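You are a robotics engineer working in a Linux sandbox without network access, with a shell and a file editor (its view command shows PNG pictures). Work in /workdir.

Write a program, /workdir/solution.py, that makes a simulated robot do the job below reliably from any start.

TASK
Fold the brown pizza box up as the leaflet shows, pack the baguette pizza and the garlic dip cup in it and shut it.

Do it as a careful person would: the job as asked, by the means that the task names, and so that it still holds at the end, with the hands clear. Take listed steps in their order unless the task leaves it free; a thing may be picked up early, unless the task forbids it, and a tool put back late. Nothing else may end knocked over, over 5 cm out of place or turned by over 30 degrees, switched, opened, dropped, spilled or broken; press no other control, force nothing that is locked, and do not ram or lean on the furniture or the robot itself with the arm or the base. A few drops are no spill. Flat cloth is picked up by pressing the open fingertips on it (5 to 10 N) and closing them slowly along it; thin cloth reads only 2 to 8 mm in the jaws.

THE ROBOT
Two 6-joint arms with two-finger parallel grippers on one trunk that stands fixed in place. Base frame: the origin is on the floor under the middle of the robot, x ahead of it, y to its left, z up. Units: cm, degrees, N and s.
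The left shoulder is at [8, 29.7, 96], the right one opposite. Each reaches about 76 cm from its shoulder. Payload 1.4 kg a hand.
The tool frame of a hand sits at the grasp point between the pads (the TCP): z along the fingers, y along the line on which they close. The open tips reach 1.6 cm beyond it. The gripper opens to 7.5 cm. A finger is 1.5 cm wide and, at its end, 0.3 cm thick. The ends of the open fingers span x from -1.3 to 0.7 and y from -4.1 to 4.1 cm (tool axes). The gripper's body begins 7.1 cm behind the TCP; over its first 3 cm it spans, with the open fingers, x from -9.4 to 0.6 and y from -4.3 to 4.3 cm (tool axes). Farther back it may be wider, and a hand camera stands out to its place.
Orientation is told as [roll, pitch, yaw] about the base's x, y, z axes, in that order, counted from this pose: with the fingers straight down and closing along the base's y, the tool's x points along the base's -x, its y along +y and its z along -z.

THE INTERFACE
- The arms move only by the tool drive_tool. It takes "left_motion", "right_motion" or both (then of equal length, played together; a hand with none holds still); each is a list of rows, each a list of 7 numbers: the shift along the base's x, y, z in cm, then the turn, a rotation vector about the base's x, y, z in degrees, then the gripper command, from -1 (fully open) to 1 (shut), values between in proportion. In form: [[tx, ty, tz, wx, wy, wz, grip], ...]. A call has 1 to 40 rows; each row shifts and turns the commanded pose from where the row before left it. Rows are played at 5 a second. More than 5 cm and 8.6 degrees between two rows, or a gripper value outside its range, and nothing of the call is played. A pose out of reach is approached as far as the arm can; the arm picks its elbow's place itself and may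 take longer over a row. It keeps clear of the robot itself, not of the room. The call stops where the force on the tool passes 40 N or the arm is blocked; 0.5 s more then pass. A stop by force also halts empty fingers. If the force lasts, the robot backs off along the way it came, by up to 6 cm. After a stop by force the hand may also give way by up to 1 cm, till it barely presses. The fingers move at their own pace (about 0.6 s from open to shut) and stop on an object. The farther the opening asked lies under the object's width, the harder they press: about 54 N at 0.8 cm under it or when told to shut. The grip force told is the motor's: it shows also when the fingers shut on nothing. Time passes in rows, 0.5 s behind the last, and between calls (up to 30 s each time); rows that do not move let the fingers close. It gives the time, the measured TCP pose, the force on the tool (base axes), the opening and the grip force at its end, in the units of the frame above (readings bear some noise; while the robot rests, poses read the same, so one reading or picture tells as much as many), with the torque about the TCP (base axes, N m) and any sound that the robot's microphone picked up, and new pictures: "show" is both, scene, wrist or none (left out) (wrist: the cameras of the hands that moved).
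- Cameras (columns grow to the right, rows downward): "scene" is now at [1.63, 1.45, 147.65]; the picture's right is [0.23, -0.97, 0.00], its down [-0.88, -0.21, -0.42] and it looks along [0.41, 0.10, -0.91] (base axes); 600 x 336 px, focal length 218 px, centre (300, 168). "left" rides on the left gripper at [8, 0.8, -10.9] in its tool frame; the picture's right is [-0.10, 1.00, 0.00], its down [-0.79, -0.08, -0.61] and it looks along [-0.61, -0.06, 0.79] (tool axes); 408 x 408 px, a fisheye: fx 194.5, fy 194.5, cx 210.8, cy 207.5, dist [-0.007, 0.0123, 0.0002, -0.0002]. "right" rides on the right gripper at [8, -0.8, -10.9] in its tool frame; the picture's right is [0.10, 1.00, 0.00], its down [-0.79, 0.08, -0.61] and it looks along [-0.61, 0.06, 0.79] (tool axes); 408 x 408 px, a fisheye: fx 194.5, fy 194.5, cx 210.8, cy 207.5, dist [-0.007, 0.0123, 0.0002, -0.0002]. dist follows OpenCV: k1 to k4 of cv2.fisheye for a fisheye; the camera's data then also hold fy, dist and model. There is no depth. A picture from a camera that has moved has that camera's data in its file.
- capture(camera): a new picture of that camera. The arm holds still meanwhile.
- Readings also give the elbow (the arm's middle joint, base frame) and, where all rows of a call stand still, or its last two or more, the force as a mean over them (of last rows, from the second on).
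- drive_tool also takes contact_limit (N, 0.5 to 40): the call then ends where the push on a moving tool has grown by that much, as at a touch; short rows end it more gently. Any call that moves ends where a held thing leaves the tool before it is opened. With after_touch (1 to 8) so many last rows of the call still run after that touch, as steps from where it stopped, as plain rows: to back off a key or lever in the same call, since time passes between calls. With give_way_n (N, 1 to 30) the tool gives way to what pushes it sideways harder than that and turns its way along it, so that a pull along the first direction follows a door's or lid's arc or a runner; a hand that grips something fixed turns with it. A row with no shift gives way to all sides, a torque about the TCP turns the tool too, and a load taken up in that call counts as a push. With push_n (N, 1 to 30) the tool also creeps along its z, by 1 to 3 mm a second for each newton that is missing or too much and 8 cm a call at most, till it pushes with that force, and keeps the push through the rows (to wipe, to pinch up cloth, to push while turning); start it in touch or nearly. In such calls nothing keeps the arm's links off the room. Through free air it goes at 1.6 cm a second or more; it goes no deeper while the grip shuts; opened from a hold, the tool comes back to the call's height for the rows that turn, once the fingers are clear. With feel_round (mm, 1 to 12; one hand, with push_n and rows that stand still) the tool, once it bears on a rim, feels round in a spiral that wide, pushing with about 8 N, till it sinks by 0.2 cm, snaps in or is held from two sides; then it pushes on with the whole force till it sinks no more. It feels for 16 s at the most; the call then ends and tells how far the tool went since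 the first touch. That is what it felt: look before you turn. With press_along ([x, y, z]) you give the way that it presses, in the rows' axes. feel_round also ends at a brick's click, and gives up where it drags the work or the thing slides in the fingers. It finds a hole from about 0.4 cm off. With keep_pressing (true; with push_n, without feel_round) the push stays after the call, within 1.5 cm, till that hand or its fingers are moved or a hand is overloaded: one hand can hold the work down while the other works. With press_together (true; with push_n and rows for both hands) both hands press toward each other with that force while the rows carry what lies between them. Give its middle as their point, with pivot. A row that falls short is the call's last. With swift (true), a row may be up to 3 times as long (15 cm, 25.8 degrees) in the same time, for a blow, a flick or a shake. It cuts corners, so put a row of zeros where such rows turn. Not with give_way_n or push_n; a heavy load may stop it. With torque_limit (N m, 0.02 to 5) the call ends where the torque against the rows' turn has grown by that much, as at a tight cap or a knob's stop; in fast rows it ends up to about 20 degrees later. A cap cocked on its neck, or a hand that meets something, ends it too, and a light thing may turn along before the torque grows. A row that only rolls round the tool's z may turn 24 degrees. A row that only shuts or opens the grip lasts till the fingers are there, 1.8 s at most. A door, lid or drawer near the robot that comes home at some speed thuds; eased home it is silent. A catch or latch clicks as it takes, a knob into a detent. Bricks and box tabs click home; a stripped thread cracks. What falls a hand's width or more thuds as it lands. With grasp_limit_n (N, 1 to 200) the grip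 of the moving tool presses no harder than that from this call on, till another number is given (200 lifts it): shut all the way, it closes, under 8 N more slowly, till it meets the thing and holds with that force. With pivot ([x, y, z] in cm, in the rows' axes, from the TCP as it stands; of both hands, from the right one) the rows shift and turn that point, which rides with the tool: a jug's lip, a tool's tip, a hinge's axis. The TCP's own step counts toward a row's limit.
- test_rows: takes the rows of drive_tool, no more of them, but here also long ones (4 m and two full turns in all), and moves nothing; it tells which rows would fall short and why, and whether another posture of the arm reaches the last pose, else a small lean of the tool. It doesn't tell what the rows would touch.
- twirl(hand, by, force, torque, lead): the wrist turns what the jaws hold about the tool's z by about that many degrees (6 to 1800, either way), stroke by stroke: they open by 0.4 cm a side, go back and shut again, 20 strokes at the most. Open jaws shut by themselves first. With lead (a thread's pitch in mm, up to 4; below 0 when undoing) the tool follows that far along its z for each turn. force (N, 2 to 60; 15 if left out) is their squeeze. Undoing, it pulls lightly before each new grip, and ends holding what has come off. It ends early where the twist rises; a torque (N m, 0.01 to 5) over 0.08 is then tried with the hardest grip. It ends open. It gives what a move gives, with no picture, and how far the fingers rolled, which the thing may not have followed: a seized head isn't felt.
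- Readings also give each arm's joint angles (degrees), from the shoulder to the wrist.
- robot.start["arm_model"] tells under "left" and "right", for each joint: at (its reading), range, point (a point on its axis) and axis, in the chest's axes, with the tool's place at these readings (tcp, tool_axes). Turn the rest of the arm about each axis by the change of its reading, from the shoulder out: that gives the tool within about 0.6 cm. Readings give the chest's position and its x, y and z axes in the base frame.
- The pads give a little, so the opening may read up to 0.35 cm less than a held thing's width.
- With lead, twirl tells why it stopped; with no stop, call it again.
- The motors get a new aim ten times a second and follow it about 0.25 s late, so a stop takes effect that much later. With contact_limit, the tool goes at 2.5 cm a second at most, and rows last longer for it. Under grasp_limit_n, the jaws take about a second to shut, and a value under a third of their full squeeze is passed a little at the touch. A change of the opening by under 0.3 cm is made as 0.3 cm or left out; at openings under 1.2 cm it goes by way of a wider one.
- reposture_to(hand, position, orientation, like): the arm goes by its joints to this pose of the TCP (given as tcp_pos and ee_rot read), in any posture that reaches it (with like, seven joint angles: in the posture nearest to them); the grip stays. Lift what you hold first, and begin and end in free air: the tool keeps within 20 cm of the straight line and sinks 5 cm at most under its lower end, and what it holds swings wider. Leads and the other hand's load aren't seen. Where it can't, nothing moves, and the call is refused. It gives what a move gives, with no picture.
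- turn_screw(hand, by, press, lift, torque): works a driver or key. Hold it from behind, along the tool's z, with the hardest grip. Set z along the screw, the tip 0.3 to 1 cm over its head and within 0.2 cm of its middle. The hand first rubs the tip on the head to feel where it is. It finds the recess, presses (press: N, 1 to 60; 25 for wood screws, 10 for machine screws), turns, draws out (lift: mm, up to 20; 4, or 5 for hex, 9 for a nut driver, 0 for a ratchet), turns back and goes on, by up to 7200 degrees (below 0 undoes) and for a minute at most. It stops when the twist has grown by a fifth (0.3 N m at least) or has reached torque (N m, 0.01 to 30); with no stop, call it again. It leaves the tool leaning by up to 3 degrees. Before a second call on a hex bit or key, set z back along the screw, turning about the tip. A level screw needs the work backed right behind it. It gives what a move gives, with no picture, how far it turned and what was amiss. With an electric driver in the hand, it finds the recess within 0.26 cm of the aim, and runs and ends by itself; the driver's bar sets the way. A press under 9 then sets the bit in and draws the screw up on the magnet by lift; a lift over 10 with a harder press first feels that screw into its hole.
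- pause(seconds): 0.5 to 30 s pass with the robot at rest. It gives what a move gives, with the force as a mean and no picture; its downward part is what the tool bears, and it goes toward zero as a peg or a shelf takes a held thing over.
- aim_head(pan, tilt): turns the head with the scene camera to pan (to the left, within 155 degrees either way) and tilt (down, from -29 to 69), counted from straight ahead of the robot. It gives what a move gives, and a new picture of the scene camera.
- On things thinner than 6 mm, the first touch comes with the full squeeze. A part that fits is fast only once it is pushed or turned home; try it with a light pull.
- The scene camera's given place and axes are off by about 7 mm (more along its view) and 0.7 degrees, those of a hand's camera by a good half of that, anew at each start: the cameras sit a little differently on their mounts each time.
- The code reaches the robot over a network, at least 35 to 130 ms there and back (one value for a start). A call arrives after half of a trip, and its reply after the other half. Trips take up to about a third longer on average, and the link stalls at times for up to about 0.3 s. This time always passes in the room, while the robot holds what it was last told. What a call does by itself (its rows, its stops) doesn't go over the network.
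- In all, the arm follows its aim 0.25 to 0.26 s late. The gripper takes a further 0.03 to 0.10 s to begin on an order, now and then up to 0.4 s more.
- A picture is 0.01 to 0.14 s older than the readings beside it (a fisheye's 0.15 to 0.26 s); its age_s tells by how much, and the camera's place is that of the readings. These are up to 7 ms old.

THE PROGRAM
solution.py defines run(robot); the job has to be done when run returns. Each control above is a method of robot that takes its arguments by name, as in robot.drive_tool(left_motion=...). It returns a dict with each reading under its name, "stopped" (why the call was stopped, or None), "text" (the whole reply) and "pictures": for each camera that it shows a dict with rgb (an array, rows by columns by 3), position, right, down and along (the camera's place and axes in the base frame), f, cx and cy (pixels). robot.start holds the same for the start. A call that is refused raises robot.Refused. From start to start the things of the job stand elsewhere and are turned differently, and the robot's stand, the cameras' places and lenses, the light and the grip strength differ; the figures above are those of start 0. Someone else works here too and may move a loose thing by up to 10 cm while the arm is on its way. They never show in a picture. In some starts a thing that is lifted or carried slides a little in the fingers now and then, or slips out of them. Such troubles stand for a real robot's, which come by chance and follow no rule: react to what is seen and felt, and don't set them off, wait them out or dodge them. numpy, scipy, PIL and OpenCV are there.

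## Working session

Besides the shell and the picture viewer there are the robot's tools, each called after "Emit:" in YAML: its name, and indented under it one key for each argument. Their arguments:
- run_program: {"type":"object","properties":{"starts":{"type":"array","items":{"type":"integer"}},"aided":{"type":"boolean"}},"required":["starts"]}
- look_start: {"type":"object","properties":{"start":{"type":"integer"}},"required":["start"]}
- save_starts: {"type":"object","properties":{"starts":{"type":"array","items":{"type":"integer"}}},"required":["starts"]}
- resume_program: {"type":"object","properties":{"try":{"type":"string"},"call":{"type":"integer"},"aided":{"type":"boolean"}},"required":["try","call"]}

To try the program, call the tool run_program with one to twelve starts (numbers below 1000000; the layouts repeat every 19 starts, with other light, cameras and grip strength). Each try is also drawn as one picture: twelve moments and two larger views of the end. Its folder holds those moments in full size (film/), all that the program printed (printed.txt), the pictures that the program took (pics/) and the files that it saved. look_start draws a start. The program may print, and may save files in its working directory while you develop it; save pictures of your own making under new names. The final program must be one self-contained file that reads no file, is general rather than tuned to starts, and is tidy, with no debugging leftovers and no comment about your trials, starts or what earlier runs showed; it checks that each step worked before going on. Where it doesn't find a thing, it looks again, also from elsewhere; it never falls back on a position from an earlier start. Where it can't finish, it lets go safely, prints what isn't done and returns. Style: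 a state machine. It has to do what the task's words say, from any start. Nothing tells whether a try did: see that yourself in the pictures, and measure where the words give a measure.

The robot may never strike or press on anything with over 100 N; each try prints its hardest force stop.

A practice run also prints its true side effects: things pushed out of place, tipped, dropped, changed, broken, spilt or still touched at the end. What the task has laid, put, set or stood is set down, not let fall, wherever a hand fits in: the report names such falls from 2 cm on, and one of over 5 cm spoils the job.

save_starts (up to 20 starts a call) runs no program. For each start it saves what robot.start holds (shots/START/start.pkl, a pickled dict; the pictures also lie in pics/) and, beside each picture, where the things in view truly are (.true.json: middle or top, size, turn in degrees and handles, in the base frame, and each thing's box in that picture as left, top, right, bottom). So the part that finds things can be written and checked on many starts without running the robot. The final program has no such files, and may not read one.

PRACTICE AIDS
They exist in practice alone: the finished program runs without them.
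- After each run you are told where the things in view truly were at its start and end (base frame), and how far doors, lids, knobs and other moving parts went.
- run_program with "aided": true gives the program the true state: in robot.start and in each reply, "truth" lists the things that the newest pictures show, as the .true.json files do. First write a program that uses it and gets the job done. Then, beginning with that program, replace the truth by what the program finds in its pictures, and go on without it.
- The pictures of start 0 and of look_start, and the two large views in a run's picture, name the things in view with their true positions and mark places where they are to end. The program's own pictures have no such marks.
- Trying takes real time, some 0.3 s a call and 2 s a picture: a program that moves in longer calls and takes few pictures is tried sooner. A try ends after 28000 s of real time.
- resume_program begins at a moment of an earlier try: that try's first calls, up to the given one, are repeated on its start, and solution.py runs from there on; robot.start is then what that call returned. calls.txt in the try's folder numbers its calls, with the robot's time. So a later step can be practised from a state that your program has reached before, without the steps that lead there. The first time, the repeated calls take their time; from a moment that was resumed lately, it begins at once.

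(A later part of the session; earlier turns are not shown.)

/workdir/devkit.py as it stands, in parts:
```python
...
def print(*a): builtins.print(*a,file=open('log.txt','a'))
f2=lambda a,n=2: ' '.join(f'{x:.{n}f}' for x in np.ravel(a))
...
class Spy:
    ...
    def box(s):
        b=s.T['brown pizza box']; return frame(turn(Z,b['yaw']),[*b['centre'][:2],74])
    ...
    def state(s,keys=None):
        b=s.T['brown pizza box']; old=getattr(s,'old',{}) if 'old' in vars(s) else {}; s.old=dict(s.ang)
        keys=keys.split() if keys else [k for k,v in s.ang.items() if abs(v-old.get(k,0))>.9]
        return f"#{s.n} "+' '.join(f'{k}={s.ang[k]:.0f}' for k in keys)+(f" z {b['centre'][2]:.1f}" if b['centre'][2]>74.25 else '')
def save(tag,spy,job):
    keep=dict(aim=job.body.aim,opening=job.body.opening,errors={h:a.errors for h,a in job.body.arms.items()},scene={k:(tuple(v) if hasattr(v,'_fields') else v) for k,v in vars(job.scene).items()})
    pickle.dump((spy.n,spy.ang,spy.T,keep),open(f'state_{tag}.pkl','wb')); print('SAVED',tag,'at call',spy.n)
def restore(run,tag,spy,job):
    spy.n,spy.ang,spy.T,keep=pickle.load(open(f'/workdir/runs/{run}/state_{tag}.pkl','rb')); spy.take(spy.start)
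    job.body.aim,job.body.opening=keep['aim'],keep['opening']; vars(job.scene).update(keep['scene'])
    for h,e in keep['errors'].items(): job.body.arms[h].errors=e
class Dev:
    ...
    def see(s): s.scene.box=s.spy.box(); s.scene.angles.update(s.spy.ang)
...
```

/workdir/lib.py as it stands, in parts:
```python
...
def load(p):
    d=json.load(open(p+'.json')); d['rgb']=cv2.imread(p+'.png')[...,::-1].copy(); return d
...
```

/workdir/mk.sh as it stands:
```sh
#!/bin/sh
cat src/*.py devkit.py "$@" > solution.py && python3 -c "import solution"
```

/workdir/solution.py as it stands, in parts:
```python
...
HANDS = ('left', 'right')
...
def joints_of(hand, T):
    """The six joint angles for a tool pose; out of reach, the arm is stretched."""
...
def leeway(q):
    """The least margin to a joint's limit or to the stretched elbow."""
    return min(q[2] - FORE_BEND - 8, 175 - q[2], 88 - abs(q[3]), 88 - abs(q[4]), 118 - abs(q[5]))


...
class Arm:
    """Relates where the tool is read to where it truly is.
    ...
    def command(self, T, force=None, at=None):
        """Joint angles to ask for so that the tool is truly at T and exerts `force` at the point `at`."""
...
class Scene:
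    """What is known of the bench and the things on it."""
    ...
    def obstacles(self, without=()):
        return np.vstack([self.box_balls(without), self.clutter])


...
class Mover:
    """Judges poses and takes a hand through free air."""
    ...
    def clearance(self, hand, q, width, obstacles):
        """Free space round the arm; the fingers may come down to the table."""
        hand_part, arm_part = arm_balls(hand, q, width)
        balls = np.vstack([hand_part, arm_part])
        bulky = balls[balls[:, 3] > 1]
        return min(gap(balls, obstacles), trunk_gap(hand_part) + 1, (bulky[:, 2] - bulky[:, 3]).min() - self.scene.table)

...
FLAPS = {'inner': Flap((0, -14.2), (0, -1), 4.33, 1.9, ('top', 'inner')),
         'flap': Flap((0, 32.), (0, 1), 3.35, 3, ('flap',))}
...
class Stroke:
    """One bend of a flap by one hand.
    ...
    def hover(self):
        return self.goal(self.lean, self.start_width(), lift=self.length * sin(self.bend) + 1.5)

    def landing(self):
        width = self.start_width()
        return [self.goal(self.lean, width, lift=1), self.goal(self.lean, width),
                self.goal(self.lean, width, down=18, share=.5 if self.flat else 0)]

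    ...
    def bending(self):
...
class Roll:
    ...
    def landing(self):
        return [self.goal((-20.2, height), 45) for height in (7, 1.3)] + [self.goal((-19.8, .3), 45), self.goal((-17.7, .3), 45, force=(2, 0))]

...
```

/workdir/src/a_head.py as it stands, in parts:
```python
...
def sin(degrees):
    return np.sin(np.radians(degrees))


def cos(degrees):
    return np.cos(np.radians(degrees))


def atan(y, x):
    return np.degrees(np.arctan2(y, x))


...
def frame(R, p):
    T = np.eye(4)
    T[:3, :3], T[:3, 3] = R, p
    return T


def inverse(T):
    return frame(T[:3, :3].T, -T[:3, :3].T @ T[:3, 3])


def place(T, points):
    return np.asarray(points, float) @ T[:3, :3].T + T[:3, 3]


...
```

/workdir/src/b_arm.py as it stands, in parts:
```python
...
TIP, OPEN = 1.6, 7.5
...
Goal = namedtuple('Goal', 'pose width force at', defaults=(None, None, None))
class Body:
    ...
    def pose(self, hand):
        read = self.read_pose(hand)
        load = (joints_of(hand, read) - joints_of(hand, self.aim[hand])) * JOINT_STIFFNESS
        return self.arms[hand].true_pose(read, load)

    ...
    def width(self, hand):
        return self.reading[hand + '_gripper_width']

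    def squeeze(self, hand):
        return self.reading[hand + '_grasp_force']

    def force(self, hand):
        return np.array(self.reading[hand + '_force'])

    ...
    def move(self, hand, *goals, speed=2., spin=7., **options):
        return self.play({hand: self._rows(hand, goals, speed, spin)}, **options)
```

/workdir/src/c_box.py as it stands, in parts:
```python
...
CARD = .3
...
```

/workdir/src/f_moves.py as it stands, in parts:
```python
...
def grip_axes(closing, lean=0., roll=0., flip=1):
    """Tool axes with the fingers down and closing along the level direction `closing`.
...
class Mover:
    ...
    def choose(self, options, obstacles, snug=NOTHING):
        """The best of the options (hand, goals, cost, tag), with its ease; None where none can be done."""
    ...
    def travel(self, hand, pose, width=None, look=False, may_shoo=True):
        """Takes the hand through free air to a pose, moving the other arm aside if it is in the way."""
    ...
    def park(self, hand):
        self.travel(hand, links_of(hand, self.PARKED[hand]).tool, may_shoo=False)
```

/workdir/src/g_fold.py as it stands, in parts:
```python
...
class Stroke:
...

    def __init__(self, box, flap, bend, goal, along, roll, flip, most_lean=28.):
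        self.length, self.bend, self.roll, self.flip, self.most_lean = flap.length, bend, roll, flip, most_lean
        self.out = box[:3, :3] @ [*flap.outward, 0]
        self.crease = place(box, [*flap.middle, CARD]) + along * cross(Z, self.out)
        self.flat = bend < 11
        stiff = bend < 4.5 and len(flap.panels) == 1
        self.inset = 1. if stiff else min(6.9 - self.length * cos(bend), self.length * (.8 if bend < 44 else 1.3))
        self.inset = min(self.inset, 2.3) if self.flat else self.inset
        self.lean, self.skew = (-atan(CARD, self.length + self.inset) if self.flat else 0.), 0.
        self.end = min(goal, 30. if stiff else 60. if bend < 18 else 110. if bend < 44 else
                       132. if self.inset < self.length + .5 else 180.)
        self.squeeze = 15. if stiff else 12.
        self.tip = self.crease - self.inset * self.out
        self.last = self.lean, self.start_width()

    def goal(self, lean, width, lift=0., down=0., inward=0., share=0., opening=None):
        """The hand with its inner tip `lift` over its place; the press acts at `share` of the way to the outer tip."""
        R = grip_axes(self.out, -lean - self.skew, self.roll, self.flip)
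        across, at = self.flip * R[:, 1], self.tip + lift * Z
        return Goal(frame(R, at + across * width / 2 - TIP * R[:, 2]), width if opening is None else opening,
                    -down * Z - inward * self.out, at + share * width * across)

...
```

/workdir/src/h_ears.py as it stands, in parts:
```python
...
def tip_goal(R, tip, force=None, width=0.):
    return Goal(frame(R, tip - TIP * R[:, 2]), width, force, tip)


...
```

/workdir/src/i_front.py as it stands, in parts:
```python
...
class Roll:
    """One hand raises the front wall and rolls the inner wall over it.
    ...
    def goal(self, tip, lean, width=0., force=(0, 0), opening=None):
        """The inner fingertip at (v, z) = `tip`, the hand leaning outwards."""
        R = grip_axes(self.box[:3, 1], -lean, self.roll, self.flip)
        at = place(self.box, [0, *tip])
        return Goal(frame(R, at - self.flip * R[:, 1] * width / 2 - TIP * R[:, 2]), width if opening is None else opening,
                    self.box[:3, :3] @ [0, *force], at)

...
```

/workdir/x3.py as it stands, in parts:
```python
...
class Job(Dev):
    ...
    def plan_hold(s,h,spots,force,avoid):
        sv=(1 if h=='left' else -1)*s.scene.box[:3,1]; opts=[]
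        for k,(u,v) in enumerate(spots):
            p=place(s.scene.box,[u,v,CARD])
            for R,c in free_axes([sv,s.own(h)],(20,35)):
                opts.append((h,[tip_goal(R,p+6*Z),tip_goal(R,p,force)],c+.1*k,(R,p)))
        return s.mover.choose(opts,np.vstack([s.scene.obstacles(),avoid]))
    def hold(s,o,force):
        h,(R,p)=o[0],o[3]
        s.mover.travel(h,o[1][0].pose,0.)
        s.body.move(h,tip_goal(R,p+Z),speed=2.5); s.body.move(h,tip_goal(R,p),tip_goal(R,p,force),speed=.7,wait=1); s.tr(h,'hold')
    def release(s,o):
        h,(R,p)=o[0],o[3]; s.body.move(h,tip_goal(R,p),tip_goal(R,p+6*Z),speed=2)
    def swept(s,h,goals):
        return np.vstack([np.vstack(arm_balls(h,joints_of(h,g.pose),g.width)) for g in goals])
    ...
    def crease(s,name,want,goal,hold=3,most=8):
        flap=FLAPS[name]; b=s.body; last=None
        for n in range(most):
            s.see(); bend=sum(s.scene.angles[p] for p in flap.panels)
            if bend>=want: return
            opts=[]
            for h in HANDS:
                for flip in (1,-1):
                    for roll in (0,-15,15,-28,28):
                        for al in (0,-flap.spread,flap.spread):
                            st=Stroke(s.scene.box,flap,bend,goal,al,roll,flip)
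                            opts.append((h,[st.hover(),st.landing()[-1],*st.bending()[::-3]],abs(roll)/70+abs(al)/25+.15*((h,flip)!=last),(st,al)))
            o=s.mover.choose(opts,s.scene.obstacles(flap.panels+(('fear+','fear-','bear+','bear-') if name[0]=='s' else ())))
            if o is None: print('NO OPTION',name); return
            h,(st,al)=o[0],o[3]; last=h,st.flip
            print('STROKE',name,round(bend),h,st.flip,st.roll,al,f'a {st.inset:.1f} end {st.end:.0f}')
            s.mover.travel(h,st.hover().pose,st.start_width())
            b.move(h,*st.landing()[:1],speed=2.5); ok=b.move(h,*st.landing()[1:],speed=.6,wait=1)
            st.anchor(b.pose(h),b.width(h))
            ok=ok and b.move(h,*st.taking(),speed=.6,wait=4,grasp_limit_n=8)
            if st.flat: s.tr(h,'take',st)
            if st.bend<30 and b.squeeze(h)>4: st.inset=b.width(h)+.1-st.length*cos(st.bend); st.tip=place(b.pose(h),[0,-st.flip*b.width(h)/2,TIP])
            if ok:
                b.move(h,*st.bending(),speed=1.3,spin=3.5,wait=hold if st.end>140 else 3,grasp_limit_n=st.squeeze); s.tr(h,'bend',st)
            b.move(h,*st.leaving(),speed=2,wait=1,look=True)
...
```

Emit:
resume_program:
  try: "036_start14"
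  call: 124
  aided: true

```text
start 14: the program ran to its end; ended at 418 s after 20 calls; force stops 0; side effects: pizza box front is still touched; pizza box inner is still touched; picture: runs/040_start14/film.png
truly, at the start (base frame, cm): brown pizza box middle [42.3, 7.5, 74.1], turned 5.0 degrees; baguette pizza middle [42.9, -18.7, 75.3], turned 151.0 degrees; brown pizza box inside top [42.3, 7.6, 74.3], turned 5.0 degrees; garlic dip cup middle [59.8, -13.9, 75.4], turned -13.0 degrees; brown pizza box left side middle [31.2, 6.5, 74.1], turned to 0.0 degrees (shut 90.0, open 0.0); brown pizza box left back ear middle [30.2, 18.1, 74.1], turned to 0.0 degrees (shut 90.0, open 0.0); brown pizza box back wall middle [41.3, 19.2, 74.1], turned to -0.0 degrees (shut 90.0, open 0.0); brown pizza box left front ear middle [32.2, -5.4, 74.1], turned to -0.0 degrees (shut 90.0, open 0.0); brown pizza box left lid wing middle [30.1, 29.7, 74.1], turned to 0.0 degrees (shut 90.0, open 0.0); brown pizza box inner wall middle [43.8, -9.1, 74.1], turned to 0.0 degrees (shut 90.0, open 0.0); brown pizza box front wall middle [43.4, -4.2, 74.1], turned to -0.0 degrees (shut 90.0, open 0.0); brown pizza box lid middle [40.4, 30.3, 74.1], turned to 0.0 degrees (shut 90.0, open 0.0); brown pizza box wall top middle [43.6, -6.7, 74.1], turned to 0.0 degrees (shut 90.0, open 0.0); brown pizza box right side middle [53.5, 8.4, 74.1], turned to 0.0 degrees (shut 90.0, open 0.0); brown pizza box right back ear middle [52.5, 20.1, 74.1], turned to 0.0 degrees (shut 90.0, open 0.0); brown pizza box right lid wing middle [50.6, 31.5, 74.1], turned to 0.0 degrees (shut 90.0, open 0.0)
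truly, at the end (base frame, cm): brown pizza box middle [42.8, 6.2, 74.2], turned 5.0 degrees; baguette pizza middle [37.0, -21.8, 75.3], turned 149.0 degrees; brown pizza box inside top [42.7, 6.4, 74.3], turned 5.0 degrees; garlic dip cup middle [59.8, -13.9, 75.4], turned -13.0 degrees; brown pizza box inner wall middle [43.5, -1.6, 77.6], turned to 72.1 degrees (shut 90.0, open 0.0); brown pizza box front wall middle [43.6, -3.6, 76.3], turned to 82.0 degrees (shut 90.0, open 0.0); brown pizza box wall top middle [43.6, -3.6, 78.6], turned to 61.1 degrees (shut 90.0, open 0.0); brown pizza box left front ear middle [37.2, -3.6, 76.3], turned to 89.0 degrees (shut 90.0, open 0.0); brown pizza box right front ear middle [49.9, -2.4, 76.3], turned to 89.0 degrees (shut 90.0, open 0.0); brown pizza box left back ear middle [35.3, 14.8, 76.3], turned to 90.4 degrees (shut 90.0, open 0.0); brown pizza box back wall middle [41.7, 17.9, 74.1], turned to -0.0 degrees (shut 90.0, open 0.0); brown pizza box right back ear middle [48.5, 16.2, 76.3], turned to 85.1 degrees (shut 90.0, open 0.0); brown pizza box left side middle [33.7, 5.4, 76.3], turned to 89.2 degrees (shut 90.0, open 0.0); brown pizza box right side middle [51.8, 7.0, 76.3], turned to 89.5 degrees (shut 90.0, open 0.0); brown pizza box lid middle [40.7, 29.1, 74.1], turned to 0.0 degrees (shut 90.0, open 0.0); brown pizza box left lid wing middle [30.5, 28.4, 74.2], turned to 0.0 degrees (shut 90.0, open 0.0)
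truly, parts that move: brown pizza box left side turns from 90 (shut) to 0 (open) degrees: 0 at the start, 0 to 90 on the way, 89.2 at the end; brown pizza box left back ear turns from 90 (shut) to 0 (open) degrees: 0 at the start, 0 to 90.7 on the way, 90.4 at the end; brown pizza box back wall turns from 90 (shut) to 0 (open) degrees: -0 at the start, -1.6 to -0 on the way, -0 at the end; brown pizza box left front ear turns from 90 (shut) to 0 (open) degrees: -0 at the start, -0 to 94.5 on the way, 89 at the end; brown pizza box left lid wing turns from 90 (shut) to 0 (open) degrees: 0 at the start, 0 to 0 on the way, 0 at the end; brown pizza box inner wall turns from 90 (shut) to 0 (open) degrees: 0 at the start, 0 to 109 on the way, 72.1 at the end; brown pizza box front wall turns from 90 (shut) to 0 (open) degrees: -0 at the start, -0 to 89.9 on the way, 82 at the end; brown pizza box lid turns from 90 (shut) to 0 (open) degrees: 0 at the start, -0.8 to 0 on the way, 0 at the end
```

```bash
cd /workdir && ./L 50
```

```text
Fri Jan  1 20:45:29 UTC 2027
== runs/040_start14
ROLL 1 0
  hold tip -0.2 3.7 0.3 F -0 -3 -27 w 0.00 g 5 #128 side-=84 bear-=91 fear-=82 inner=6 front=48 top=43 side+=86 bear+=85 fear+=83
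  raise L -10.8 3.9 U -7.5 7.2 o 40 t 45 F 1 -1 w 4.71 g 0 #130 front=75 top=59 inner=7 fear-=87 fear+=87 side-=83 side+=85
  turn 60 L -9.7 2.6 U -6.0 5.5 o 80 t 37 F 1 -3 w 4.71 g 1 #131 front=84 top=76 inner=13 fear-=94 fear+=90 side-=85 side+=86
  turn 102 L -11.3 0.3 U -7.0 1.6 o 152 t 17 F -2 -7 w 4.46 g 1 #132 front=88 top=97 inner=53 fear-=90 fear+=90 side-=90 side+=90
  turn 174 L -9.4 0.7 U -7.0 0.8 o 156 t 1 F -1 3 w 2.42 g 16 #133 front=88 top=96 inner=63 fear-=90 fear+=90 side-=90 side+=90
  turn 178 L -9.4 0.6 U -7.2 0.7 o 160 t 1 F 3 2 w 2.20 g 15 #134 front=88 top=89 inner=73 fear-=90 fear+=90 side-=90 side+=90
  turn 178 L -9.4 0.6 U -8.1 0.6 o 172 t 1 F 2 1 w 1.33 g 14 #135 front=89 top=71 inner=103 fear-=90 fear+=90 side-=90 side+=90
SAVED d at call 135
  pinch L -9.6 0.7 U -8.7 0.7 o 182 t -0 F -0 3 w 0.87 g 32 #136 front=90 top=71 inner=109 fear-=90 fear+=90 side-=90 side+=90
  released L -9.6 0.7 U -8.8 0.7 o 182 t -0 F -0 2 w 0.87 g 32 #137 front=90 top=71 inner=109 fear-=90 fear+=90 side-=90 side+=90
t: 407.5
left_tcp_pos: [40.79, 10.46, 81.93]
left_ee_rot: [-12.8, -19.7, 3.1]
left_force: [0.4, 0.2, -0.2]
left_ft_torque: [-0.04, 0.0, 0.0]
left_gripper_width: 0.0
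left_grasp_force: 5.1
left_joint angles: [25.6, 25.2, 0.0, 113.3, 18.2, 87.9, 26.9]
left_elbow: [18.0, 24.28, 119.9]
right_tcp_pos: [42.63, -1.87, 76.24]
right_ee_rot: [1.6, 1.9, 3.0]
right_force: [0.9, 0.3, -1.7]
right_ft_torque: [0.01, 0.03, 0.02]
right_gripper_width: 0.87
right_grasp_force: 31.9
right_joint angles: [33.9, 65.2, 0.0, 54.6, 61.0, 87.7, 30.9]
right_elbow: [27.61, -15.5, 107.12]
left joints allow a turn about the tool's z of: [150.0, -90.0]
chest position: [0.01, -0.01, 95.99]
chest axes: [[1.0, 0.0, 0.0], [0.0, 1.0, 0.0], [0.0, 0.0, 1.0]]
head pan, tilt: [8.7, 68.8]
['stopped', 'text', 't', 'left_tcp_pos', 'left_ee_rot', 'left_force', 'left_ft_torque', 'left_gripper_width', 'left_grasp_force', 'left_joint angles',
  #138 box moved 0.3 -0.1 0.0
  lifted L -9.7 2.0 U -8.8 2.0 o 184 t -0 F -0 1 w 0.87 g 32 #138 front=90 top=71 inner=109 fear-=90 fear+=90 side-=90 side+=90 z 75.5
  loose L -9.7 2.0 U -8.8 2.0 o 184 t -0 F -0 1 w 0.87 g 32 #139 front=90 top=71 inner=109 fear-=90 fear+=90 side-=90 side+=90 z 75.5
  hard L -9.7 2.0 U -8.8 2.0 o 184 t -0 F 1 1 w 0.87 g 32 #140 front=90 top=71 inner=109 fear-=90 fear+=90 side-=90 side+=90 z 75.5
  #141 box moved 0.3 0.2 0.0
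  down L -9.5 1.7 U -8.6 1.7 o 180 t 0 F -1 -0 w 0.87 g 32 #141 front=90 top=71 inner=109 fear-=90 fear+=90 side-=90 side+=90 z 75.3
  open L -9.8 1.7 U -8.4 1.7 o 176 t -0 F -0 -0 w 1.36 g 0 #142 front=90 top=70 inner=108 fear-=90 fear+=90 side-=90 side+=90
  #143 box moved 0.1 -0.5 0.0
  open L -10.1 1.7 U -8.1 1.7 o 170 t -0 F 0 -1 w 2.01 g 2 #143 front=88 top=69 inner=93 fear-=89 fear+=90 side-=89 side+=90
  #144 box moved 0.1 -0.5 0.0
  open L -11.0 1.7 U -6.9 1.7 o 150 t 0 F 1 -2 w 4.03 g 0 #144 front=82 top=61 inner=72 fear-=89 fear+=89 side-=89 side+=90
```

```bash
cd /workdir && cat > r.py <<'E'
def run(robot):
    j=Job(robot); restore('040_start14','d',j.spy,j); j.see(); b=j.body; h='right'
    r=Roll(j.scene.box,0,1)
    def tr(tag):
        T=inverse(j.scene.box)@b.pose(h); q=[place(T,[0,k*r.flip*b.width(h)/2,TIP])[1:] for k in (-1,1)]
        print(' ',tag,'L',f2(q[0],2),'U',f2(q[1],2),f't {atan(T[1,2],-T[2,2]):.0f} F',f2((-b.force(h)@j.scene.box[:3,:3])[1:],0),f'w {b.width(h):.2f} g {b.squeeze(h):.0f}',j.spy.state('front top inner fear- fear+ side- side+'))
    b.move(h,r.goal((-8.2,1.4),0,2,(0,0),opening=2),wait=3); tr('up')
    b.move(h,r.goal((-8.75,1.4),0,.95,(0,0),opening=0),wait=7,grasp_limit_n=20); tr('pinch')
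    for F in (8,16,22,28):
        b.move(h,r.goal((-8.75,1.1),0,.95,(0,-F),opening=0),wait=3,speed=.6); tr(f'press {F}')
    b.move(h,r.goal((-8.75,1.1),0,.95,(0,0),opening=0),wait=1,speed=.6); tr('eased')
    b.move(h,Goal(None,3),wait=3); tr('open')
    b.move(h,r.goal((-7.7,8),0,3),look=True); tr('left')
    T=b.pose('left'); b.move('left',Goal(T),Goal(frame(np.eye(3),6*Z)@T),wait=8); tr('free'); save('e',j.spy,j)
E
./mk.sh x3.py r.py
```

```text
(no output)
```

Emit:
resume_program:
  try: "040_start14"
  call: 135
  aided: true

```text
start 14: the program ran to its end; ended at 427 s after 10 calls; force stops 0; side effects: none; picture: runs/041_start14/film.png
truly, at the start (base frame, cm): brown pizza box middle [42.3, 7.5, 74.1], turned 5.0 degrees; baguette pizza middle [42.9, -18.7, 75.3], turned 151.0 degrees; brown pizza box inside top [42.3, 7.6, 74.3], turned 5.0 degrees; garlic dip cup middle [59.8, -13.9, 75.4], turned -13.0 degrees; brown pizza box left side middle [31.2, 6.5, 74.1], turned to 0.0 degrees (shut 90.0, open 0.0); brown pizza box left back ear middle [30.2, 18.1, 74.1], turned to 0.0 degrees (shut 90.0, open 0.0); brown pizza box back wall middle [41.3, 19.2, 74.1], turned to -0.0 degrees (shut 90.0, open 0.0); brown pizza box left front ear middle [32.2, -5.4, 74.1], turned to -0.0 degrees (shut 90.0, open 0.0); brown pizza box left lid wing middle [30.1, 29.7, 74.1], turned to 0.0 degrees (shut 90.0, open 0.0); brown pizza box inner wall middle [43.8, -9.1, 74.1], turned to 0.0 degrees (shut 90.0, open 0.0); brown pizza box front wall middle [43.4, -4.2, 74.1], turned to -0.0 degrees (shut 90.0, open 0.0); brown pizza box lid middle [40.4, 30.3, 74.1], turned to 0.0 degrees (shut 90.0, open 0.0); brown pizza box wall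 top middle [43.6, -6.7, 74.1], turned to 0.0 degrees (shut 90.0, open 0.0); brown pizza box right side middle [53.5, 8.4, 74.1], turned to 0.0 degrees (shut 90.0, open 0.0); brown pizza box right back ear middle [52.5, 20.1, 74.1], turned to 0.0 degrees (shut 90.0, open 0.0); brown pizza box right lid wing middle [50.6, 31.5, 74.1], turned to 0.0 degrees (shut 90.0, open 0.0)
truly, at the end (base frame, cm): brown pizza box middle [42.1, 7.0, 74.2], turned 5.0 degrees; baguette pizza middle [37.0, -21.8, 75.3], turned 149.0 degrees; brown pizza box inside top [42.1, 7.2, 74.3], turned 5.0 degrees; garlic dip cup middle [59.8, -13.9, 75.4], turned -13.0 degrees; brown pizza box wall top middle [42.9, -2.2, 78.5], turned to 75.6 degrees (shut 90.0, open 0.0); brown pizza box inner wall middle [42.9, -1.8, 76.5], turned to 103.2 degrees (shut 90.0, open 0.0); brown pizza box front wall middle [43.0, -2.5, 76.3], turned to 89.5 degrees (shut 90.0, open 0.0); brown pizza box left back ear middle [34.6, 15.6, 76.4], turned to 90.7 degrees (shut 90.0, open 0.0); brown pizza box right front ear middle [49.2, -1.6, 76.3], turned to 89.6 degrees (shut 90.0, open 0.0); brown pizza box left front ear middle [36.6, -2.7, 76.4], turned to 89.5 degrees (shut 90.0, open 0.0); brown pizza box back wall middle [41.0, 18.7, 74.1], turned to -0.0 degrees (shut 90.0, open 0.0); brown pizza box left side middle [33.0, 6.2, 76.3], turned to 88.5 degrees (shut 90.0, open 0.0); brown pizza box right back ear middle [47.9, 17.0, 76.3], turned to 85.3 degrees (shut 90.0, open 0.0); brown pizza box right side middle [51.1, 7.9, 76.3], turned to 89.8 degrees (shut 90.0, open 0.0); brown pizza box lid middle [40.0, 29.9, 74.1], turned to 0.0 degrees (shut 90.0, open 0.0); brown pizza box left lid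 wing middle [29.8, 29.3, 74.2], turned to 0.0 degrees (shut 90.0, open 0.0)
truly, parts that move: brown pizza box left side turns from 90 (shut) to 0 (open) degrees: 0 at the start, 0 to 90 on the way, 88.5 at the end; brown pizza box left back ear turns from 90 (shut) to 0 (open) degrees: 0 at the start, 0 to 90.7 on the way, 90.7 at the end; brown pizza box back wall turns from 90 (shut) to 0 (open) degrees: -0 at the start, -0 to -0 on the way, -0 at the end; brown pizza box left front ear turns from 90 (shut) to 0 (open) degrees: -0 at the start, -0 to 94.5 on the way, 89.5 at the end; brown pizza box left lid wing turns from 90 (shut) to 0 (open) degrees: 0 at the start, 0 to 0 on the way, 0 at the end; brown pizza box inner wall turns from 90 (shut) to 0 (open) degrees: 0 at the start, 0 to 109.3 on the way, 103.2 at the end; brown pizza box front wall turns from 90 (shut) to 0 (open) degrees: -0 at the start, -0 to 90 on the way, 89.5 at the end; brown pizza box lid turns from 90 (shut) to 0 (open) degrees: 0 at the start, 0 to 0 on the way, 0 at the end
```

```bash
cd /workdir && ./L 50
```

```text
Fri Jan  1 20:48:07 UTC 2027
== runs/041_start14
  up L -9.91 1.32 U -7.86 1.34 t 1 F 0 0 w 2.05 g 0 #136 front=90 top=70 inner=106 fear-=90 fear+=90 side-=89 side+=90
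  pinch L -9.56 1.32 U -8.69 1.32 t 0 F -0 0 w 0.87 g 34 #137 front=90 top=71 inner=109 fear-=90 fear+=90 side-=89 side+=90
  press 8 L -9.56 1.22 U -8.69 1.22 t 0 F -0 -8 w 0.87 g 34 #138 front=90 top=71 inner=109 fear-=90 fear+=90 side-=89 side+=90
  press 16 L -9.51 1.23 U -8.64 1.23 t 0 F -1 -15 w 0.87 g 34 #139 front=90 top=71 inner=109 fear-=90 fear+=90 side-=89 side+=90
  press 22 L -9.46 1.19 U -8.59 1.19 t 0 F -0 -22 w 0.87 g 34 #140 front=90 top=72 inner=108 fear-=90 fear+=90 side-=89 side+=90
  press 28 L -9.43 1.08 U -8.56 1.08 t -0 F -0 -26 w 0.87 g 34 #141 front=90 top=74 inner=106 fear-=90 fear+=90 side-=89 side+=90
  eased L -9.57 1.16 U -8.70 1.15 t -0 F 2 0 w 0.87 g 34 #142 front=90 top=75 inner=105 fear-=90 fear+=90 side-=89 side+=90
  open L -10.37 1.54 U -7.39 1.55 t 0 F 0 -1 w 2.98 g 0 #143 front=90 top=75 inner=103 fear-=90 fear+=90 side-=89 side+=90
  left L -10.59 7.99 U -7.61 7.98 t -0 F 3 1 w 2.98 g 0 #144 front=90 top=75 inner=103 fear-=90 fear+=90 side-=89 side+=90
  free L -10.57 8.04 U -7.59 8.04 t -0 F 0 -0 w 2.98 g 0 #145 front=90 top=76 inner=103 fear-=90 fear+=90 side-=88 side+=90
SAVED e at call 145
```

```bash
cd /workdir
cat > r.py <<'E'
def run(robot):
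    j=Job(robot); restore('041_start14','e',j.spy,j); j.see(); b=j.body; h='right'
    r=Roll(j.scene.box,0,1)
    def tr(tag):
        T=inverse(j.scene.box)@b.pose(h); q=[place(T,[0,k*r.flip*b.width(h)/2,TIP])[1:] for k in (-1,1)]
        print(' ',tag,'L',f2(q[0],2),'U',f2(q[1],2),f't {atan(T[1,2],-T[2,2]):.0f} F',f2((-b.force(h)@j.scene.box[:3,:3])[1:],0),f'w {b.width(h):.2f} g {b.squeeze(h):.0f}',' '.join(f'{k}={j.spy.ang[k]:.1f}' for k in 'front top inner'.split()))
    j.mover.park('left')
    b.move(h,r.goal((-9.0,6),0,0),wait=4); tr('over')
    for F in (0,6,12,18,24,30,33):
        b.move(h,r.goal((-9.0,4.7),0,0,(0,-F)),wait=3,speed=.6); tr(f'press {F}')
    b.move(h,r.goal((-9.0,4.7),0,0),r.goal((-9.0,8),0,0),wait=10,look=True); tr('up')
    save('f',j.spy,j)
E
./mk.sh x3.py r.py
```

```text
(no output)
```

Emit:
resume_program:
  try: "041_start14"
  call: 145
  aided: true

```text
start 14: the program ran to its end; ended at 452 s after 10 calls; force stops 0; side effects: none; picture: runs/042_start14/film.png
truly, at the start (base frame, cm): brown pizza box middle [42.3, 7.5, 74.1], turned 5.0 degrees; baguette pizza middle [42.9, -18.7, 75.3], turned 151.0 degrees; brown pizza box inside top [42.3, 7.6, 74.3], turned 5.0 degrees; garlic dip cup middle [59.8, -13.9, 75.4], turned -13.0 degrees; brown pizza box left side middle [31.2, 6.5, 74.1], turned to 0.0 degrees (shut 90.0, open 0.0); brown pizza box left back ear middle [30.2, 18.1, 74.1], turned to 0.0 degrees (shut 90.0, open 0.0); brown pizza box back wall middle [41.3, 19.2, 74.1], turned to -0.0 degrees (shut 90.0, open 0.0); brown pizza box left front ear middle [32.2, -5.4, 74.1], turned to -0.0 degrees (shut 90.0, open 0.0); brown pizza box left lid wing middle [30.1, 29.7, 74.1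], turned to 0.0 degrees (shut 90.0, open 0.0); brown pizza box inner wall middle [43.8, -9.1, 74.1], turned to 0.0 degrees (shut 90.0, open 0.0); brown pizza box front wall middle [43.4, -4.2, 74.1], turned to -0.0 degrees (shut 90.0, open 0.0); brown pizza box lid middle [40.4, 30.3, 74.1], turned to 0.0 degrees (shut 90.0, open 0.0); brown pizza box wall top middle [43.6, -6.7, 74.1], turned to 0.0 degrees (shut 90.0, open 0.0); brown pizza box right side middle [53.5, 8.4, 74.1], turned to 0.0 degrees (shut 90.0, open 0.0); brown pizza box right back ear middle [52.5, 20.1, 74.1], turned to 0.0 degrees (shut 90.0, open 0.0); brown pizza box right lid wing middle [50.6, 31.5, 74.1], turned to 0.0 degrees (shut 90.0, open 0.0)
truly, at the end (base frame, cm): brown pizza box middle [42.1, 7.0, 74.2], turned 5.0 degrees; baguette pizza middle [37.0, -21.8, 75.3], turned 149.0 degrees; brown pizza box inside top [42.1, 7.2, 74.3], turned 5.0 degrees; garlic dip cup middle [59.8, -13.9, 75.4], turned -13.0 degrees; brown pizza box wall top middle [42.9, -2.2, 78.4], turned to 93.9 degrees (shut 90.0, open 0.0); brown pizza box front wall middle [43.0, -2.5, 76.3], turned to 89.3 degrees (shut 90.0, open 0.0); brown pizza box inner wall middle [42.9, -1.8, 76.3], turned to 85.2 degrees (shut 90.0, open 0.0); brown pizza box right side middle [51.1, 7.9, 76.3], turned to 89.8 degrees (shut 90.0, open 0.0); brown pizza box left side middle [33.1, 6.2, 76.3], turned to 89.6 degrees (shut 90.0, open 0.0); brown pizza box right back ear middle [47.9, 17.0, 76.3], turned to 85.3 degrees (shut 90.0, open 0.0); brown pizza box left back ear middle [34.7, 15.6, 76.3], turned to 90.7 degrees (shut 90.0, open 0.0); brown pizza box back wall middle [41.0, 18.7, 74.2], turned to -0.0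 degrees (shut 90.0, open 0.0); brown pizza box lid middle [40.0, 29.9, 74.1], turned to 0.0 degrees (shut 90.0, open 0.0); brown pizza box lid flap middle [39.1, 40.6, 74.2], turned to 0.0 degrees (shut 90.0, open 0.0); brown pizza box right lid wing middle [50.2, 31.1, 74.2], turned to 0.0 degrees (shut 90.0, open 0.0); brown pizza box left lid wing middle [29.8, 29.3, 74.2], turned to 0.0 degrees (shut 90.0, open 0.0)
truly, parts that move: brown pizza box left side turns from 90 (shut) to 0 (open) degrees: 0 at the start, 0 to 89.7 on the way, 89.6 at the end; brown pizza box left back ear turns from 90 (shut) to 0 (open) degrees: 0 at the start, 0 to 90.7 on the way, 90.7 at the end; brown pizza box back wall turns from 90 (shut) to 0 (open) degrees: -0 at the start, -0 to -0 on the way, -0 at the end; brown pizza box left front ear turns from 90 (shut) to 0 (open) degrees: -0 at the start, -0 to 89.6 on the way, 89.6 at the end; brown pizza box left lid wing turns from 90 (shut) to 0 (open) degrees: 0 at the start, 0 to 0 on the way, 0 at the end; brown pizza box inner wall turns from 90 (shut) to 0 (open) degrees: 0 at the start, 0 to 109.3 on the way, 85.2 at the end; brown pizza box front wall turns from 90 (shut) to 0 (open) degrees: -0 at the start, -0 to 90 on the way, 89.3 at the end; brown pizza box lid turns from 90 (shut) to 0 (open) degrees: 0 at the start, 0 to 0 on the way, 0 at the end
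```

```bash
cd /workdir && ./L 50
```

```text
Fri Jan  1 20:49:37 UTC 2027
== runs/042_start14
  over L -8.69 6.42 U -8.69 6.42 t 0 F -2 0 w 0.00 g 0 front=89.5 top=75.6 inner=103.2
  press 0 L -8.75 5.22 U -8.75 5.22 t 0 F 0 -0 w 0.00 g 0 front=89.5 top=75.6 inner=103.2
  #149 ! heard: click, click
  press 6 L -8.72 4.97 U -8.72 4.97 t 0 F -0 -6 w 0.00 g 0 front=89.4 top=80.9 inner=98.0
  press 12 L -8.70 4.95 U -8.70 4.95 t 0 F 0 -12 w 0.00 g 0 front=89.4 top=80.9 inner=98.0
  press 18 L -8.60 4.91 U -8.60 4.91 t 1 F -0 -18 w 0.00 g 0 front=89.4 top=82.3 inner=96.6
  press 24 L -8.58 4.87 U -8.58 4.87 t 1 F 1 -22 w 0.00 g 0 front=89.4 top=87.0 inner=92.0
  press 30 L -8.65 4.68 U -8.65 4.68 t 0 F -2 -28 w 0.00 g 1 front=89.5 top=91.5 inner=87.6
  press 33 L -8.72 4.22 U -8.72 4.22 t 0 F -1 -30 w 0.00 g 0 front=89.6 top=93.7 inner=85.4
  up L -8.74 8.51 U -8.74 8.51 t 0 F 0 -1 w 0.00 g 0 front=89.3 top=93.9 inner=85.2
SAVED f at call 155
```

```bash
cd /workdir
cat > r.py <<'E'
def run(robot):
    j=Job(robot); restore('042_start14','f',j.spy,j); j.see(); b=j.body
    j.mover.park('right')
    j.crease('wing-',50,115,3,6); j.crease('wing+',50,115,3,6); j.crease('flap',84,152,15,7)
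    j.mover.park('left'); print(j.spy.state('wing- wing+ flap lid back')); save('g',j.spy,j)
E
./mk.sh x3.py r.py
```

```text
(no output)
```

Emit:
resume_program:
  try: "042_start14"
  call: 155
  aided: true

```text
start 14: the program ran to its end; ended at 612 s after 56 calls; force stops 0; side effects: none; picture: runs/043_start14/film.png
truly, at the start (base frame, cm): brown pizza box middle [42.3, 7.5, 74.1], turned 5.0 degrees; baguette pizza middle [42.9, -18.7, 75.3], turned 151.0 degrees; brown pizza box inside top [42.3, 7.6, 74.3], turned 5.0 degrees; garlic dip cup middle [59.8, -13.9, 75.4], turned -13.0 degrees; brown pizza box left side middle [31.2, 6.5, 74.1], turned to 0.0 degrees (shut 90.0, open 0.0); brown pizza box left back ear middle [30.2, 18.1, 74.1], turned to 0.0 degrees (shut 90.0, open 0.0); brown pizza box back wall middle [41.3, 19.2, 74.1], turned to -0.0 degrees (shut 90.0, open 0.0); brown pizza box left front ear middle [32.2, -5.4, 74.1], turned to -0.0 degrees (shut 90.0, open 0.0); brown pizza box left lid wing middle [30.1, 29.7, 74.1], turned to 0.0 degrees (shut 90.0, open 0.0); brown pizza box inner wall middle [43.8, -9.1, 74.1], turned to 0.0 degrees (shut 90.0, open 0.0); brown pizza box front wall middle [43.4, -4.2, 74.1], turned to -0.0 degrees (shut 90.0, open 0.0); brown pizza box lid middle [40.4, 30.3, 74.1], turned to 0.0 degrees (shut 90.0, open 0.0); brown pizza box wall top middle [43.6, -6.7, 74.1], turned to 0.0 degrees (shut 90.0, open 0.0); brown pizza box right side middle [53.5, 8.4, 74.1], turned to 0.0 degrees (shut 90.0, open 0.0); brown pizza box right back ear middle [52.5, 20.1, 74.1], turned to 0.0 degrees (shut 90.0, open 0.0); brown pizza box right lid wing middle [50.6, 31.5,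 74.1], turned to 0.0 degrees (shut 90.0, open 0.0)
truly, at the end (base frame, cm): brown pizza box middle [42.1, 7.4, 74.2], turned 5.0 degrees; baguette pizza middle [37.0, -21.8, 75.3], turned 149.0 degrees; brown pizza box inside top [42.1, 7.6, 74.3], turned 5.0 degrees; garlic dip cup middle [59.8, -13.9, 75.4], turned -13.0 degrees; brown pizza box lid flap middle [39.3, 39.3, 75.9], turned to 89.0 degrees (shut 90.0, open 0.0); brown pizza box left lid wing middle [30.0, 29.6, 74.9], turned to 26.3 degrees (shut 90.0, open 0.0); brown pizza box lid middle [40.1, 30.2, 74.1], turned to 0.0 degrees (shut 90.0, open 0.0); brown pizza box right lid wing middle [49.6, 31.4, 75.5], turned to 54.3 degrees (shut 90.0, open 0.0)
truly, parts that move: brown pizza box left side turns from 90 (shut) to 0 (open) degrees: 0 at the start, 0 to 89.6 on the way, 89.6 at the end; brown pizza box left back ear turns from 90 (shut) to 0 (open) degrees: 0 at the start, 0 to 90.7 on the way, 90.5 at the end; brown pizza box back wall turns from 90 (shut) to 0 (open) degrees: -0 at the start, -0.1 to -0 on the way, -0 at the end; brown pizza box left front ear turns from 90 (shut) to 0 (open) degrees: -0 at the start, -0 to 89.6 on the way, 89.5 at the end; brown pizza box left lid wing turns from 90 (shut) to 0 (open) degrees: 0 at the start, 0 to 57.3 on the way, 26.3 at the end; brown pizza box inner wall turns from 90 (shut) to 0 (open) degrees: 0 at the start, 0 to 103.2 on the way, 85.2 at the end; brown pizza box front wall turns from 90 (shut) to 0 (open) degrees: -0 at the start, -0 to 89.6 on the way, 89.3 at the end; brown pizza box lid turns from 90 (shut) to 0 (open) degrees: 0 at the start, 0 to 0.1 on the way, 0 at the end
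```

```bash
cd /workdir && ./L 70
```

```text
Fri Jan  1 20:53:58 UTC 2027
== runs/043_start14
STROKE wing- 0 left 1 0 3 a 1.0 end 30
  take in -0.92 0.14 out 3.12 -0.31 t -6 F -6 -22 w 4.06 g 6 #160 side-=90 bear-=91 fear-=90 inner=85 front=89 top=94 side+=90 bear+=85 fear+=90
  bend in -0.39 -0.02 out 3.30 1.25 t 19 F -7 -26 w 3.91 g 16 #161 wing-=27
STROKE wing- 8 left 1 0 3 a 2.3 end 60
  take in -2.20 0.12 out 3.05 -0.34 t -5 F -4 -22 w 5.27 g 20 #166 wing-=8
  bend in -1.46 -0.00 out 2.62 2.10 t 27 F -6 -26 w 4.59 g 9 #167 wing-=57
NO OPTION wing-
STROKE wing+ 0 left 1 0 0 a 1.0 end 30
  take in -0.53 -0.28 out 4.12 -0.48 t -2 F -6 -23 w 4.65 g 5 #172 wing-=26
  bend in 0.05 -0.31 out 3.99 0.99 t 18 F -7 -24 w 4.15 g 10 #173 wing+=27
STROKE wing+ 8 left 1 15 0 a 2.3 end 60
  take in -1.71 -0.18 out 3.96 -0.27 t -1 F -6 -24 w 5.67 g 13 #178 wing+=9
  bend in -1.40 -0.23 out 2.85 2.00 t 28 F -5 -25 w 4.80 g 9 #179 wing+=56
STROKE wing+ 25 left 1 15 0 a 2.7 end 110
  bend in -1.85 -0.21 out 0.52 1.09 t 29 F -6 -26 w 2.70 g 0 #185 wing+=110
STROKE flap 0 left 1 0 0 a 1.0 end 30
  take in -0.87 -0.15 out 3.78 -0.44 t -4 F -4 -22 w 4.65 g 6 #190 wing+=54
  bend in -0.96 -0.13 out 3.37 1.09 t 16 F -5 -26 w 4.50 g 14 #191 flap=27
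STROKE flap 8 left 1 0 0 a 2.3 end 60
  take in -2.10 -0.12 out 3.75 -0.43 t -3 F -3 -23 w 5.86 g 7 #196 flap=8
  bend in -2.09 -0.12 out 2.49 2.01 t 25 F -5 -24 w 5.05 g 9 #197 flap=57
STROKE flap 26 left 1 0 0 a 2.7 end 110
  bend in -2.57 -0.07 out -0.44 1.01 t 27 F -4 -24 w 2.39 g 0 #203 flap=117
STROKE flap 57 left 1 0 0 a 4.4 end 152
  bend in -4.43 -0.11 out -2.49 0.81 t 25 F -3 -24 w 2.14 g 0 #209 flap=158
#211 wing-=26 wing+=54 flap=89 lid=0 back=-0
SAVED g at call 211
```

```bash
cd /workdir
cat > t.py <<'E'
from solution import *
import builtins; print=builtins.print
n,ang,T,keep=pickle.load(open('runs/043_start14/state_g.pkl','rb'))
sc=Scene(); vars(sc).update(keep['scene']); sc.angles.update(ang)
class B: pass
b=B(); b.arms={h:Arm(h) for h in HANDS}
for h in HANDS: b.arms[h].errors=keep['errors'][h]
m=Mover(b,sc); flap=FLAPS['wing-']; obs=sc.obstacles(flap.panels); h='left'
for flip in (1,-1):
  for roll in (0,-15,15,-28,28):
    st=Stroke(sc.box,flap,26,115,3,roll,flip)
    for g in [st.hover(),st.landing()[-1],*st.bending()[::-3]][::2]:
        free,loaded=b.arms[h].command(g.pose),b.arms[h].command(g.pose,g.force,g.at)
        print(flip,roll,f2(free,0),'|',f2(loaded-free,0),'lee',round(leeway(free)),round(leeway(loaded)),'clr',round(m.clearance(h,joints_of(h,g.pose),g.width,obs),1))
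E
python3 t.py
```

```text
1 0 2 10 143 24 1 -93 | 0 0 0 0 0 0 lee 25 25 clr 6.8
1 0 3 42 108 56 0 -92 | 0 4 -0 -24 6 -5 lee 26 21 clr 3.4
1 0 3 25 131 32 0 -93 | 0 4 1 -10 7 -3 lee 25 23 clr 4.1
1 -15 -9 11 140 30 15 -105 | 0 0 0 0 0 0 lee 13 13 clr 7.2
1 -15 -5 42 105 60 11 -99 | 0 4 -0 -24 2 -4 lee 19 15 clr 5.0
1 -15 -7 26 128 37 13 -103 | 0 4 1 -11 1 -1 lee 15 14 clr 4.8
1 15 14 15 143 21 -14 -82 | 0 0 0 0 0 0 lee 32 32 clr 4.0
1 15 11 43 110 53 -11 -85 | 0 4 -0 -24 10 -5 lee 33 28 clr 0.7
1 15 12 29 131 30 -12 -83 | 0 4 1 -11 13 -4 lee 35 31 clr 1.2
1 -28 -19 17 134 37 26 -117 | 0 0 0 0 0 0 lee 1 1 clr 4.3
1 -28 -12 45 101 64 20 -106 | 0 4 -0 -26 -1 -3 lee 12 9 clr 2.8
1 -28 -15 30 124 44 23 -112 | 0 4 1 -14 -4 -0 lee 6 6 clr 2.1
1 28 22 23 140 23 -26 -72 | 0 0 0 0 0 0 lee 35 35 clr 1.5
1 28 17 47 110 53 -21 -79 | 0 4 -1 -24 12 -6 lee 35 33 clr -1.0
1 28 20 35 130 31 -23 -75 | 0 4 -0 -14 16 -5 lee 43 38 clr -0.5
-1 0 -18 13 138 25 1 66 | 0 0 0 0 0 0 lee 37 37 clr 6.2
-1 0 -11 43 104 57 -7 75 | 0 4 -0 -25 -1 5 lee 31 38 clr 4.0
-1 0 -15 27 127 33 -3 70 | 0 4 1 -12 -4 3 lee 48 45 clr 3.9
-1 -15 -27 22 132 31 13 57 | 0 0 0 0 0 0 lee 43 43 clr 3.4
-1 -15 -19 48 100 60 4 69 | 0 4 -0 -27 -5 5 lee 28 44 clr 1.2
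-1 -15 -23 34 121 38 9 62 | 0 4 1 -16 -9 4 lee 50 52 clr 1.1
-1 15 -7 9 142 22 -14 77 | 0 0 0 0 0 0 lee 33 33 clr 8.4
-1 15 -3 41 107 55 -18 82 | 0 4 0 -24 3 4 lee 33 32 clr 4.6
-1 15 -5 24 130 30 -16 79 | 0 4 2 -10 2 1 lee 39 38 clr 5.5
-1 -28 -33 32 124 39 22 49 | 0 0 0 0 0 0 lee 49 49 clr 1.1
-1 -28 -25 54 96 64 12 63 | 0 4 -1 -29 -7 6 lee 24 49 clr -0.7
-1 -28 -29 42 115 45 18 55 | 0 4 -0 -20 -12 5 lee 43 58 clr -0.8
-1 28 3 10 143 22 -27 87 | 0 0 0 0 0 0 lee 31 31 clr 5.9
-1 28 4 41 108 55 -28 88 | 0 4 -0 -23 6 3 lee 30 27 clr 2.6
-1 28 3 25 131 31 -27 88 | 0 4 1 -10 7 0 lee 30 30 clr 3.1
```

```bash
cd /workdir && python3 - <<'E'
s=open('src/g_fold.py').read()
s=s.replace("def __init__(self, box, flap, bend, goal, along, roll, flip, most_lean=28.):\n        self.length, self.bend, self.roll, self.flip, self.most_lean = flap.length, bend, roll, flip, most_lean",
"def __init__(self, box, flap, bend, goal, along, roll, flip, effort=1., most_lean=28.):\n        self.length, self.bend, self.roll, self.flip, self.most_lean = flap.length, bend, roll, flip, most_lean\n        self.effort = effort")
s=s.replace("-down * Z - inward * self.out, at + share","-self.effort * (down * Z + inward * self.out), at + share")
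open('src/g_fold.py','w').write(s)
s=open('x3.py').read()
s=s.replace("""                        for al in (0,-flap.spread,flap.spread):
                            st=Stroke(s.scene.box,flap,bend,goal,al,roll,flip)""","""                        for al,eff in [(a,e) for a in (0,-flap.spread,flap.spread) for e in (1,.85,.7)]:
                            st=Stroke(s.scene.box,flap,bend,goal,al,roll,flip,eff)""").replace("abs(roll)/70+abs(al)/25+","(1-eff)*(3 if bend<18 else 1.5)+abs(roll)/70+abs(al)/25+").replace("h,st.flip,st.roll,al,","h,st.flip,st.roll,al,st.effort,")
s+='''    def trp(s,h,tag,keys='back lid wing- wing+ flap side- side+'):
        b=s.body; T=inverse(s.scene.box)@b.pose(h)
        print(' ',tag,'tip',f2(place(T,[0,0,TIP]),1),f't {atan(T[1,2],-T[2,2]):.0f} F',f2(-b.force(h)@s.scene.box[:3,:3],0),f'w {b.width(h):.2f} g {b.squeeze(h):.0f}',s.spy.state(keys))
    def lid_up(s):
        s.see(); b=s.body; sc=s.scene; h='left'
        obs=sc.obstacles(('lid','flap','wing+','wing-','back'))
        o=s.mover.choose([(h,[l.hover(),*l.lifting()[::3]],abs(l.roll)/70,l) for l in [LidLift(sc,r,f) for r in (0,-15,15,-28,28) for f in (1,-1)]],obs); l=o[3]
        o2=s.mover.choose([(h,[p.goal(t) for t in (20,60,105)],abs(p.roll)/70,p) for p in [LidPush(sc,r,f) for r in (0,-15,15,-28,28) for f in (1,-1) if f==l.flip]],obs); p=o2[3]; print('LID',l.roll,l.flip,p.roll,p.flip)
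        F=-15*Z; hold=s.plan_hold('right',[(0,2),(0,-1),(0,-4)],F,s.swept(h,o[1]+o2[1])); s.hold(hold,F)
        s.mover.travel(h,l.hover().pose,4.,may_shoo=False); b.move(h,l.goal(0,4.),speed=1.5,wait=1); b.move(h,l.goal(0,0.),wait=6,grasp_limit_n=20); s.trp(h,'pinched')
        b.move(h,*l.lifting(),speed=2,spin=5,wait=2); s.trp(h,'lifted')
        b.move(h,*l.lowering(),speed=2,spin=5,wait=1); s.trp(h,'lowered'); b.move(h,*l.leaving(),look=True); s.trp(h,'left')
        s.see(); t0=sc.angles['back']+sc.angles['lid']
        s.mover.travel(h,p.goal(t0,clear=4).pose,0.,may_shoo=False); s.trp(h,'behind')
        for a,e in ((t0,60),(60,90),(90,106)): b.move(h,*[p.goal(t,push=1.5) for t in np.linspace(a,e,5)],speed=2,spin=5,wait=2); s.trp(h,f'push {e}')
        b.move(h,*[p.goal(t) for t in np.linspace(100,45,5)],p.goal(45,clear=4),speed=3,wait=2,look=True); s.trp(h,'left')
        s.release(hold)
'''
open('x3.py','w').write(s)
E
cat > src/j_lid.py <<'E'


# ---------------------------------------------------------------- the lid

def lid_point(opened, along, off):
    """A point of the lid as (v, z), with the back wall and lid bent by `opened` in all; `off` counts inwards."""
    back = min(opened - np.clip(opened / 6, 0, 10), 90)
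    hinge = np.array([9.55 + 4.32 * cos(back), CARD / 2 + 4.32 * sin(back)])
    return hinge + along * np.array([cos(opened), sin(opened)]) + off * np.array([-sin(opened), cos(opened)])


class LidLift:
    """Takes the flat lid by its flap and bends it up far enough to get behind it."""
    TOP = 56.

    def __init__(self, scene, roll, flip):
        self.box, self.flap, self.roll, self.flip = scene.box, scene.angles['flap'], roll, flip

    def goal(self, opened, width, back_off=0.):
        R = grip_axes(self.box[:3, 1], 90 - self.flap - opened * .9, self.roll, self.flip)
        tip = place(self.box, [0, *lid_point(opened, 18.13 + cos(self.flap), sin(self.flap))])
        return Goal(frame(R, tip - (TIP + back_off) * R[:, 2]), width)

    def hover(self):
        return self.goal(0, 4., 4)

    def lifting(self):
        return [self.goal(opened, 0.) for opened in np.linspace(0, self.TOP, 8)[1:]]

    def lowering(self):
        return [self.goal(opened, 0.) for opened in np.linspace(self.TOP, 28, 4)[1:]]

    def leaving(self):
        return [self.goal(28, 4.)] * 3 + [self.goal(28, 4., 4)]


class LidPush:
    """Shut fingers push the lid from behind."""

    def __init__(self, scene, roll, flip):
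        self.box, self.roll, self.flip = scene.box, roll, flip

    def goal(self, opened, push=0., clear=0.):
        lean = np.interp(opened, [20, 60, 100, 150, 180], [55, 52, 40, 20, 15])
        R = grip_axes(self.box[:3, 1], lean, self.roll, self.flip)
        off = np.interp(opened + lean, [70, 110], [2.2, .3])
        tip = place(self.box, [0, *lid_point(opened, 15.3, -off)]) - clear * R[:, 2]
        return tip_goal(R, tip, push * self.box[:3, :3] @ [0, -sin(opened), cos(opened)])
E
cat > r.py <<'E'
def run(robot):
    j=Job(robot); restore('043_start14','g',j.spy,j); j.see(); b=j.body
    j.crease('wing-',72,142,3,3); j.crease('wing+',72,142,3,2)
    j.mover.park('left'); print(j.spy.state('wing- wing+ flap lid back')); save('h',j.spy,j)
    j.lid_up(); save('i',j.spy,j)
E
./mk.sh x3.py r.py
```

```text
(no output)
```

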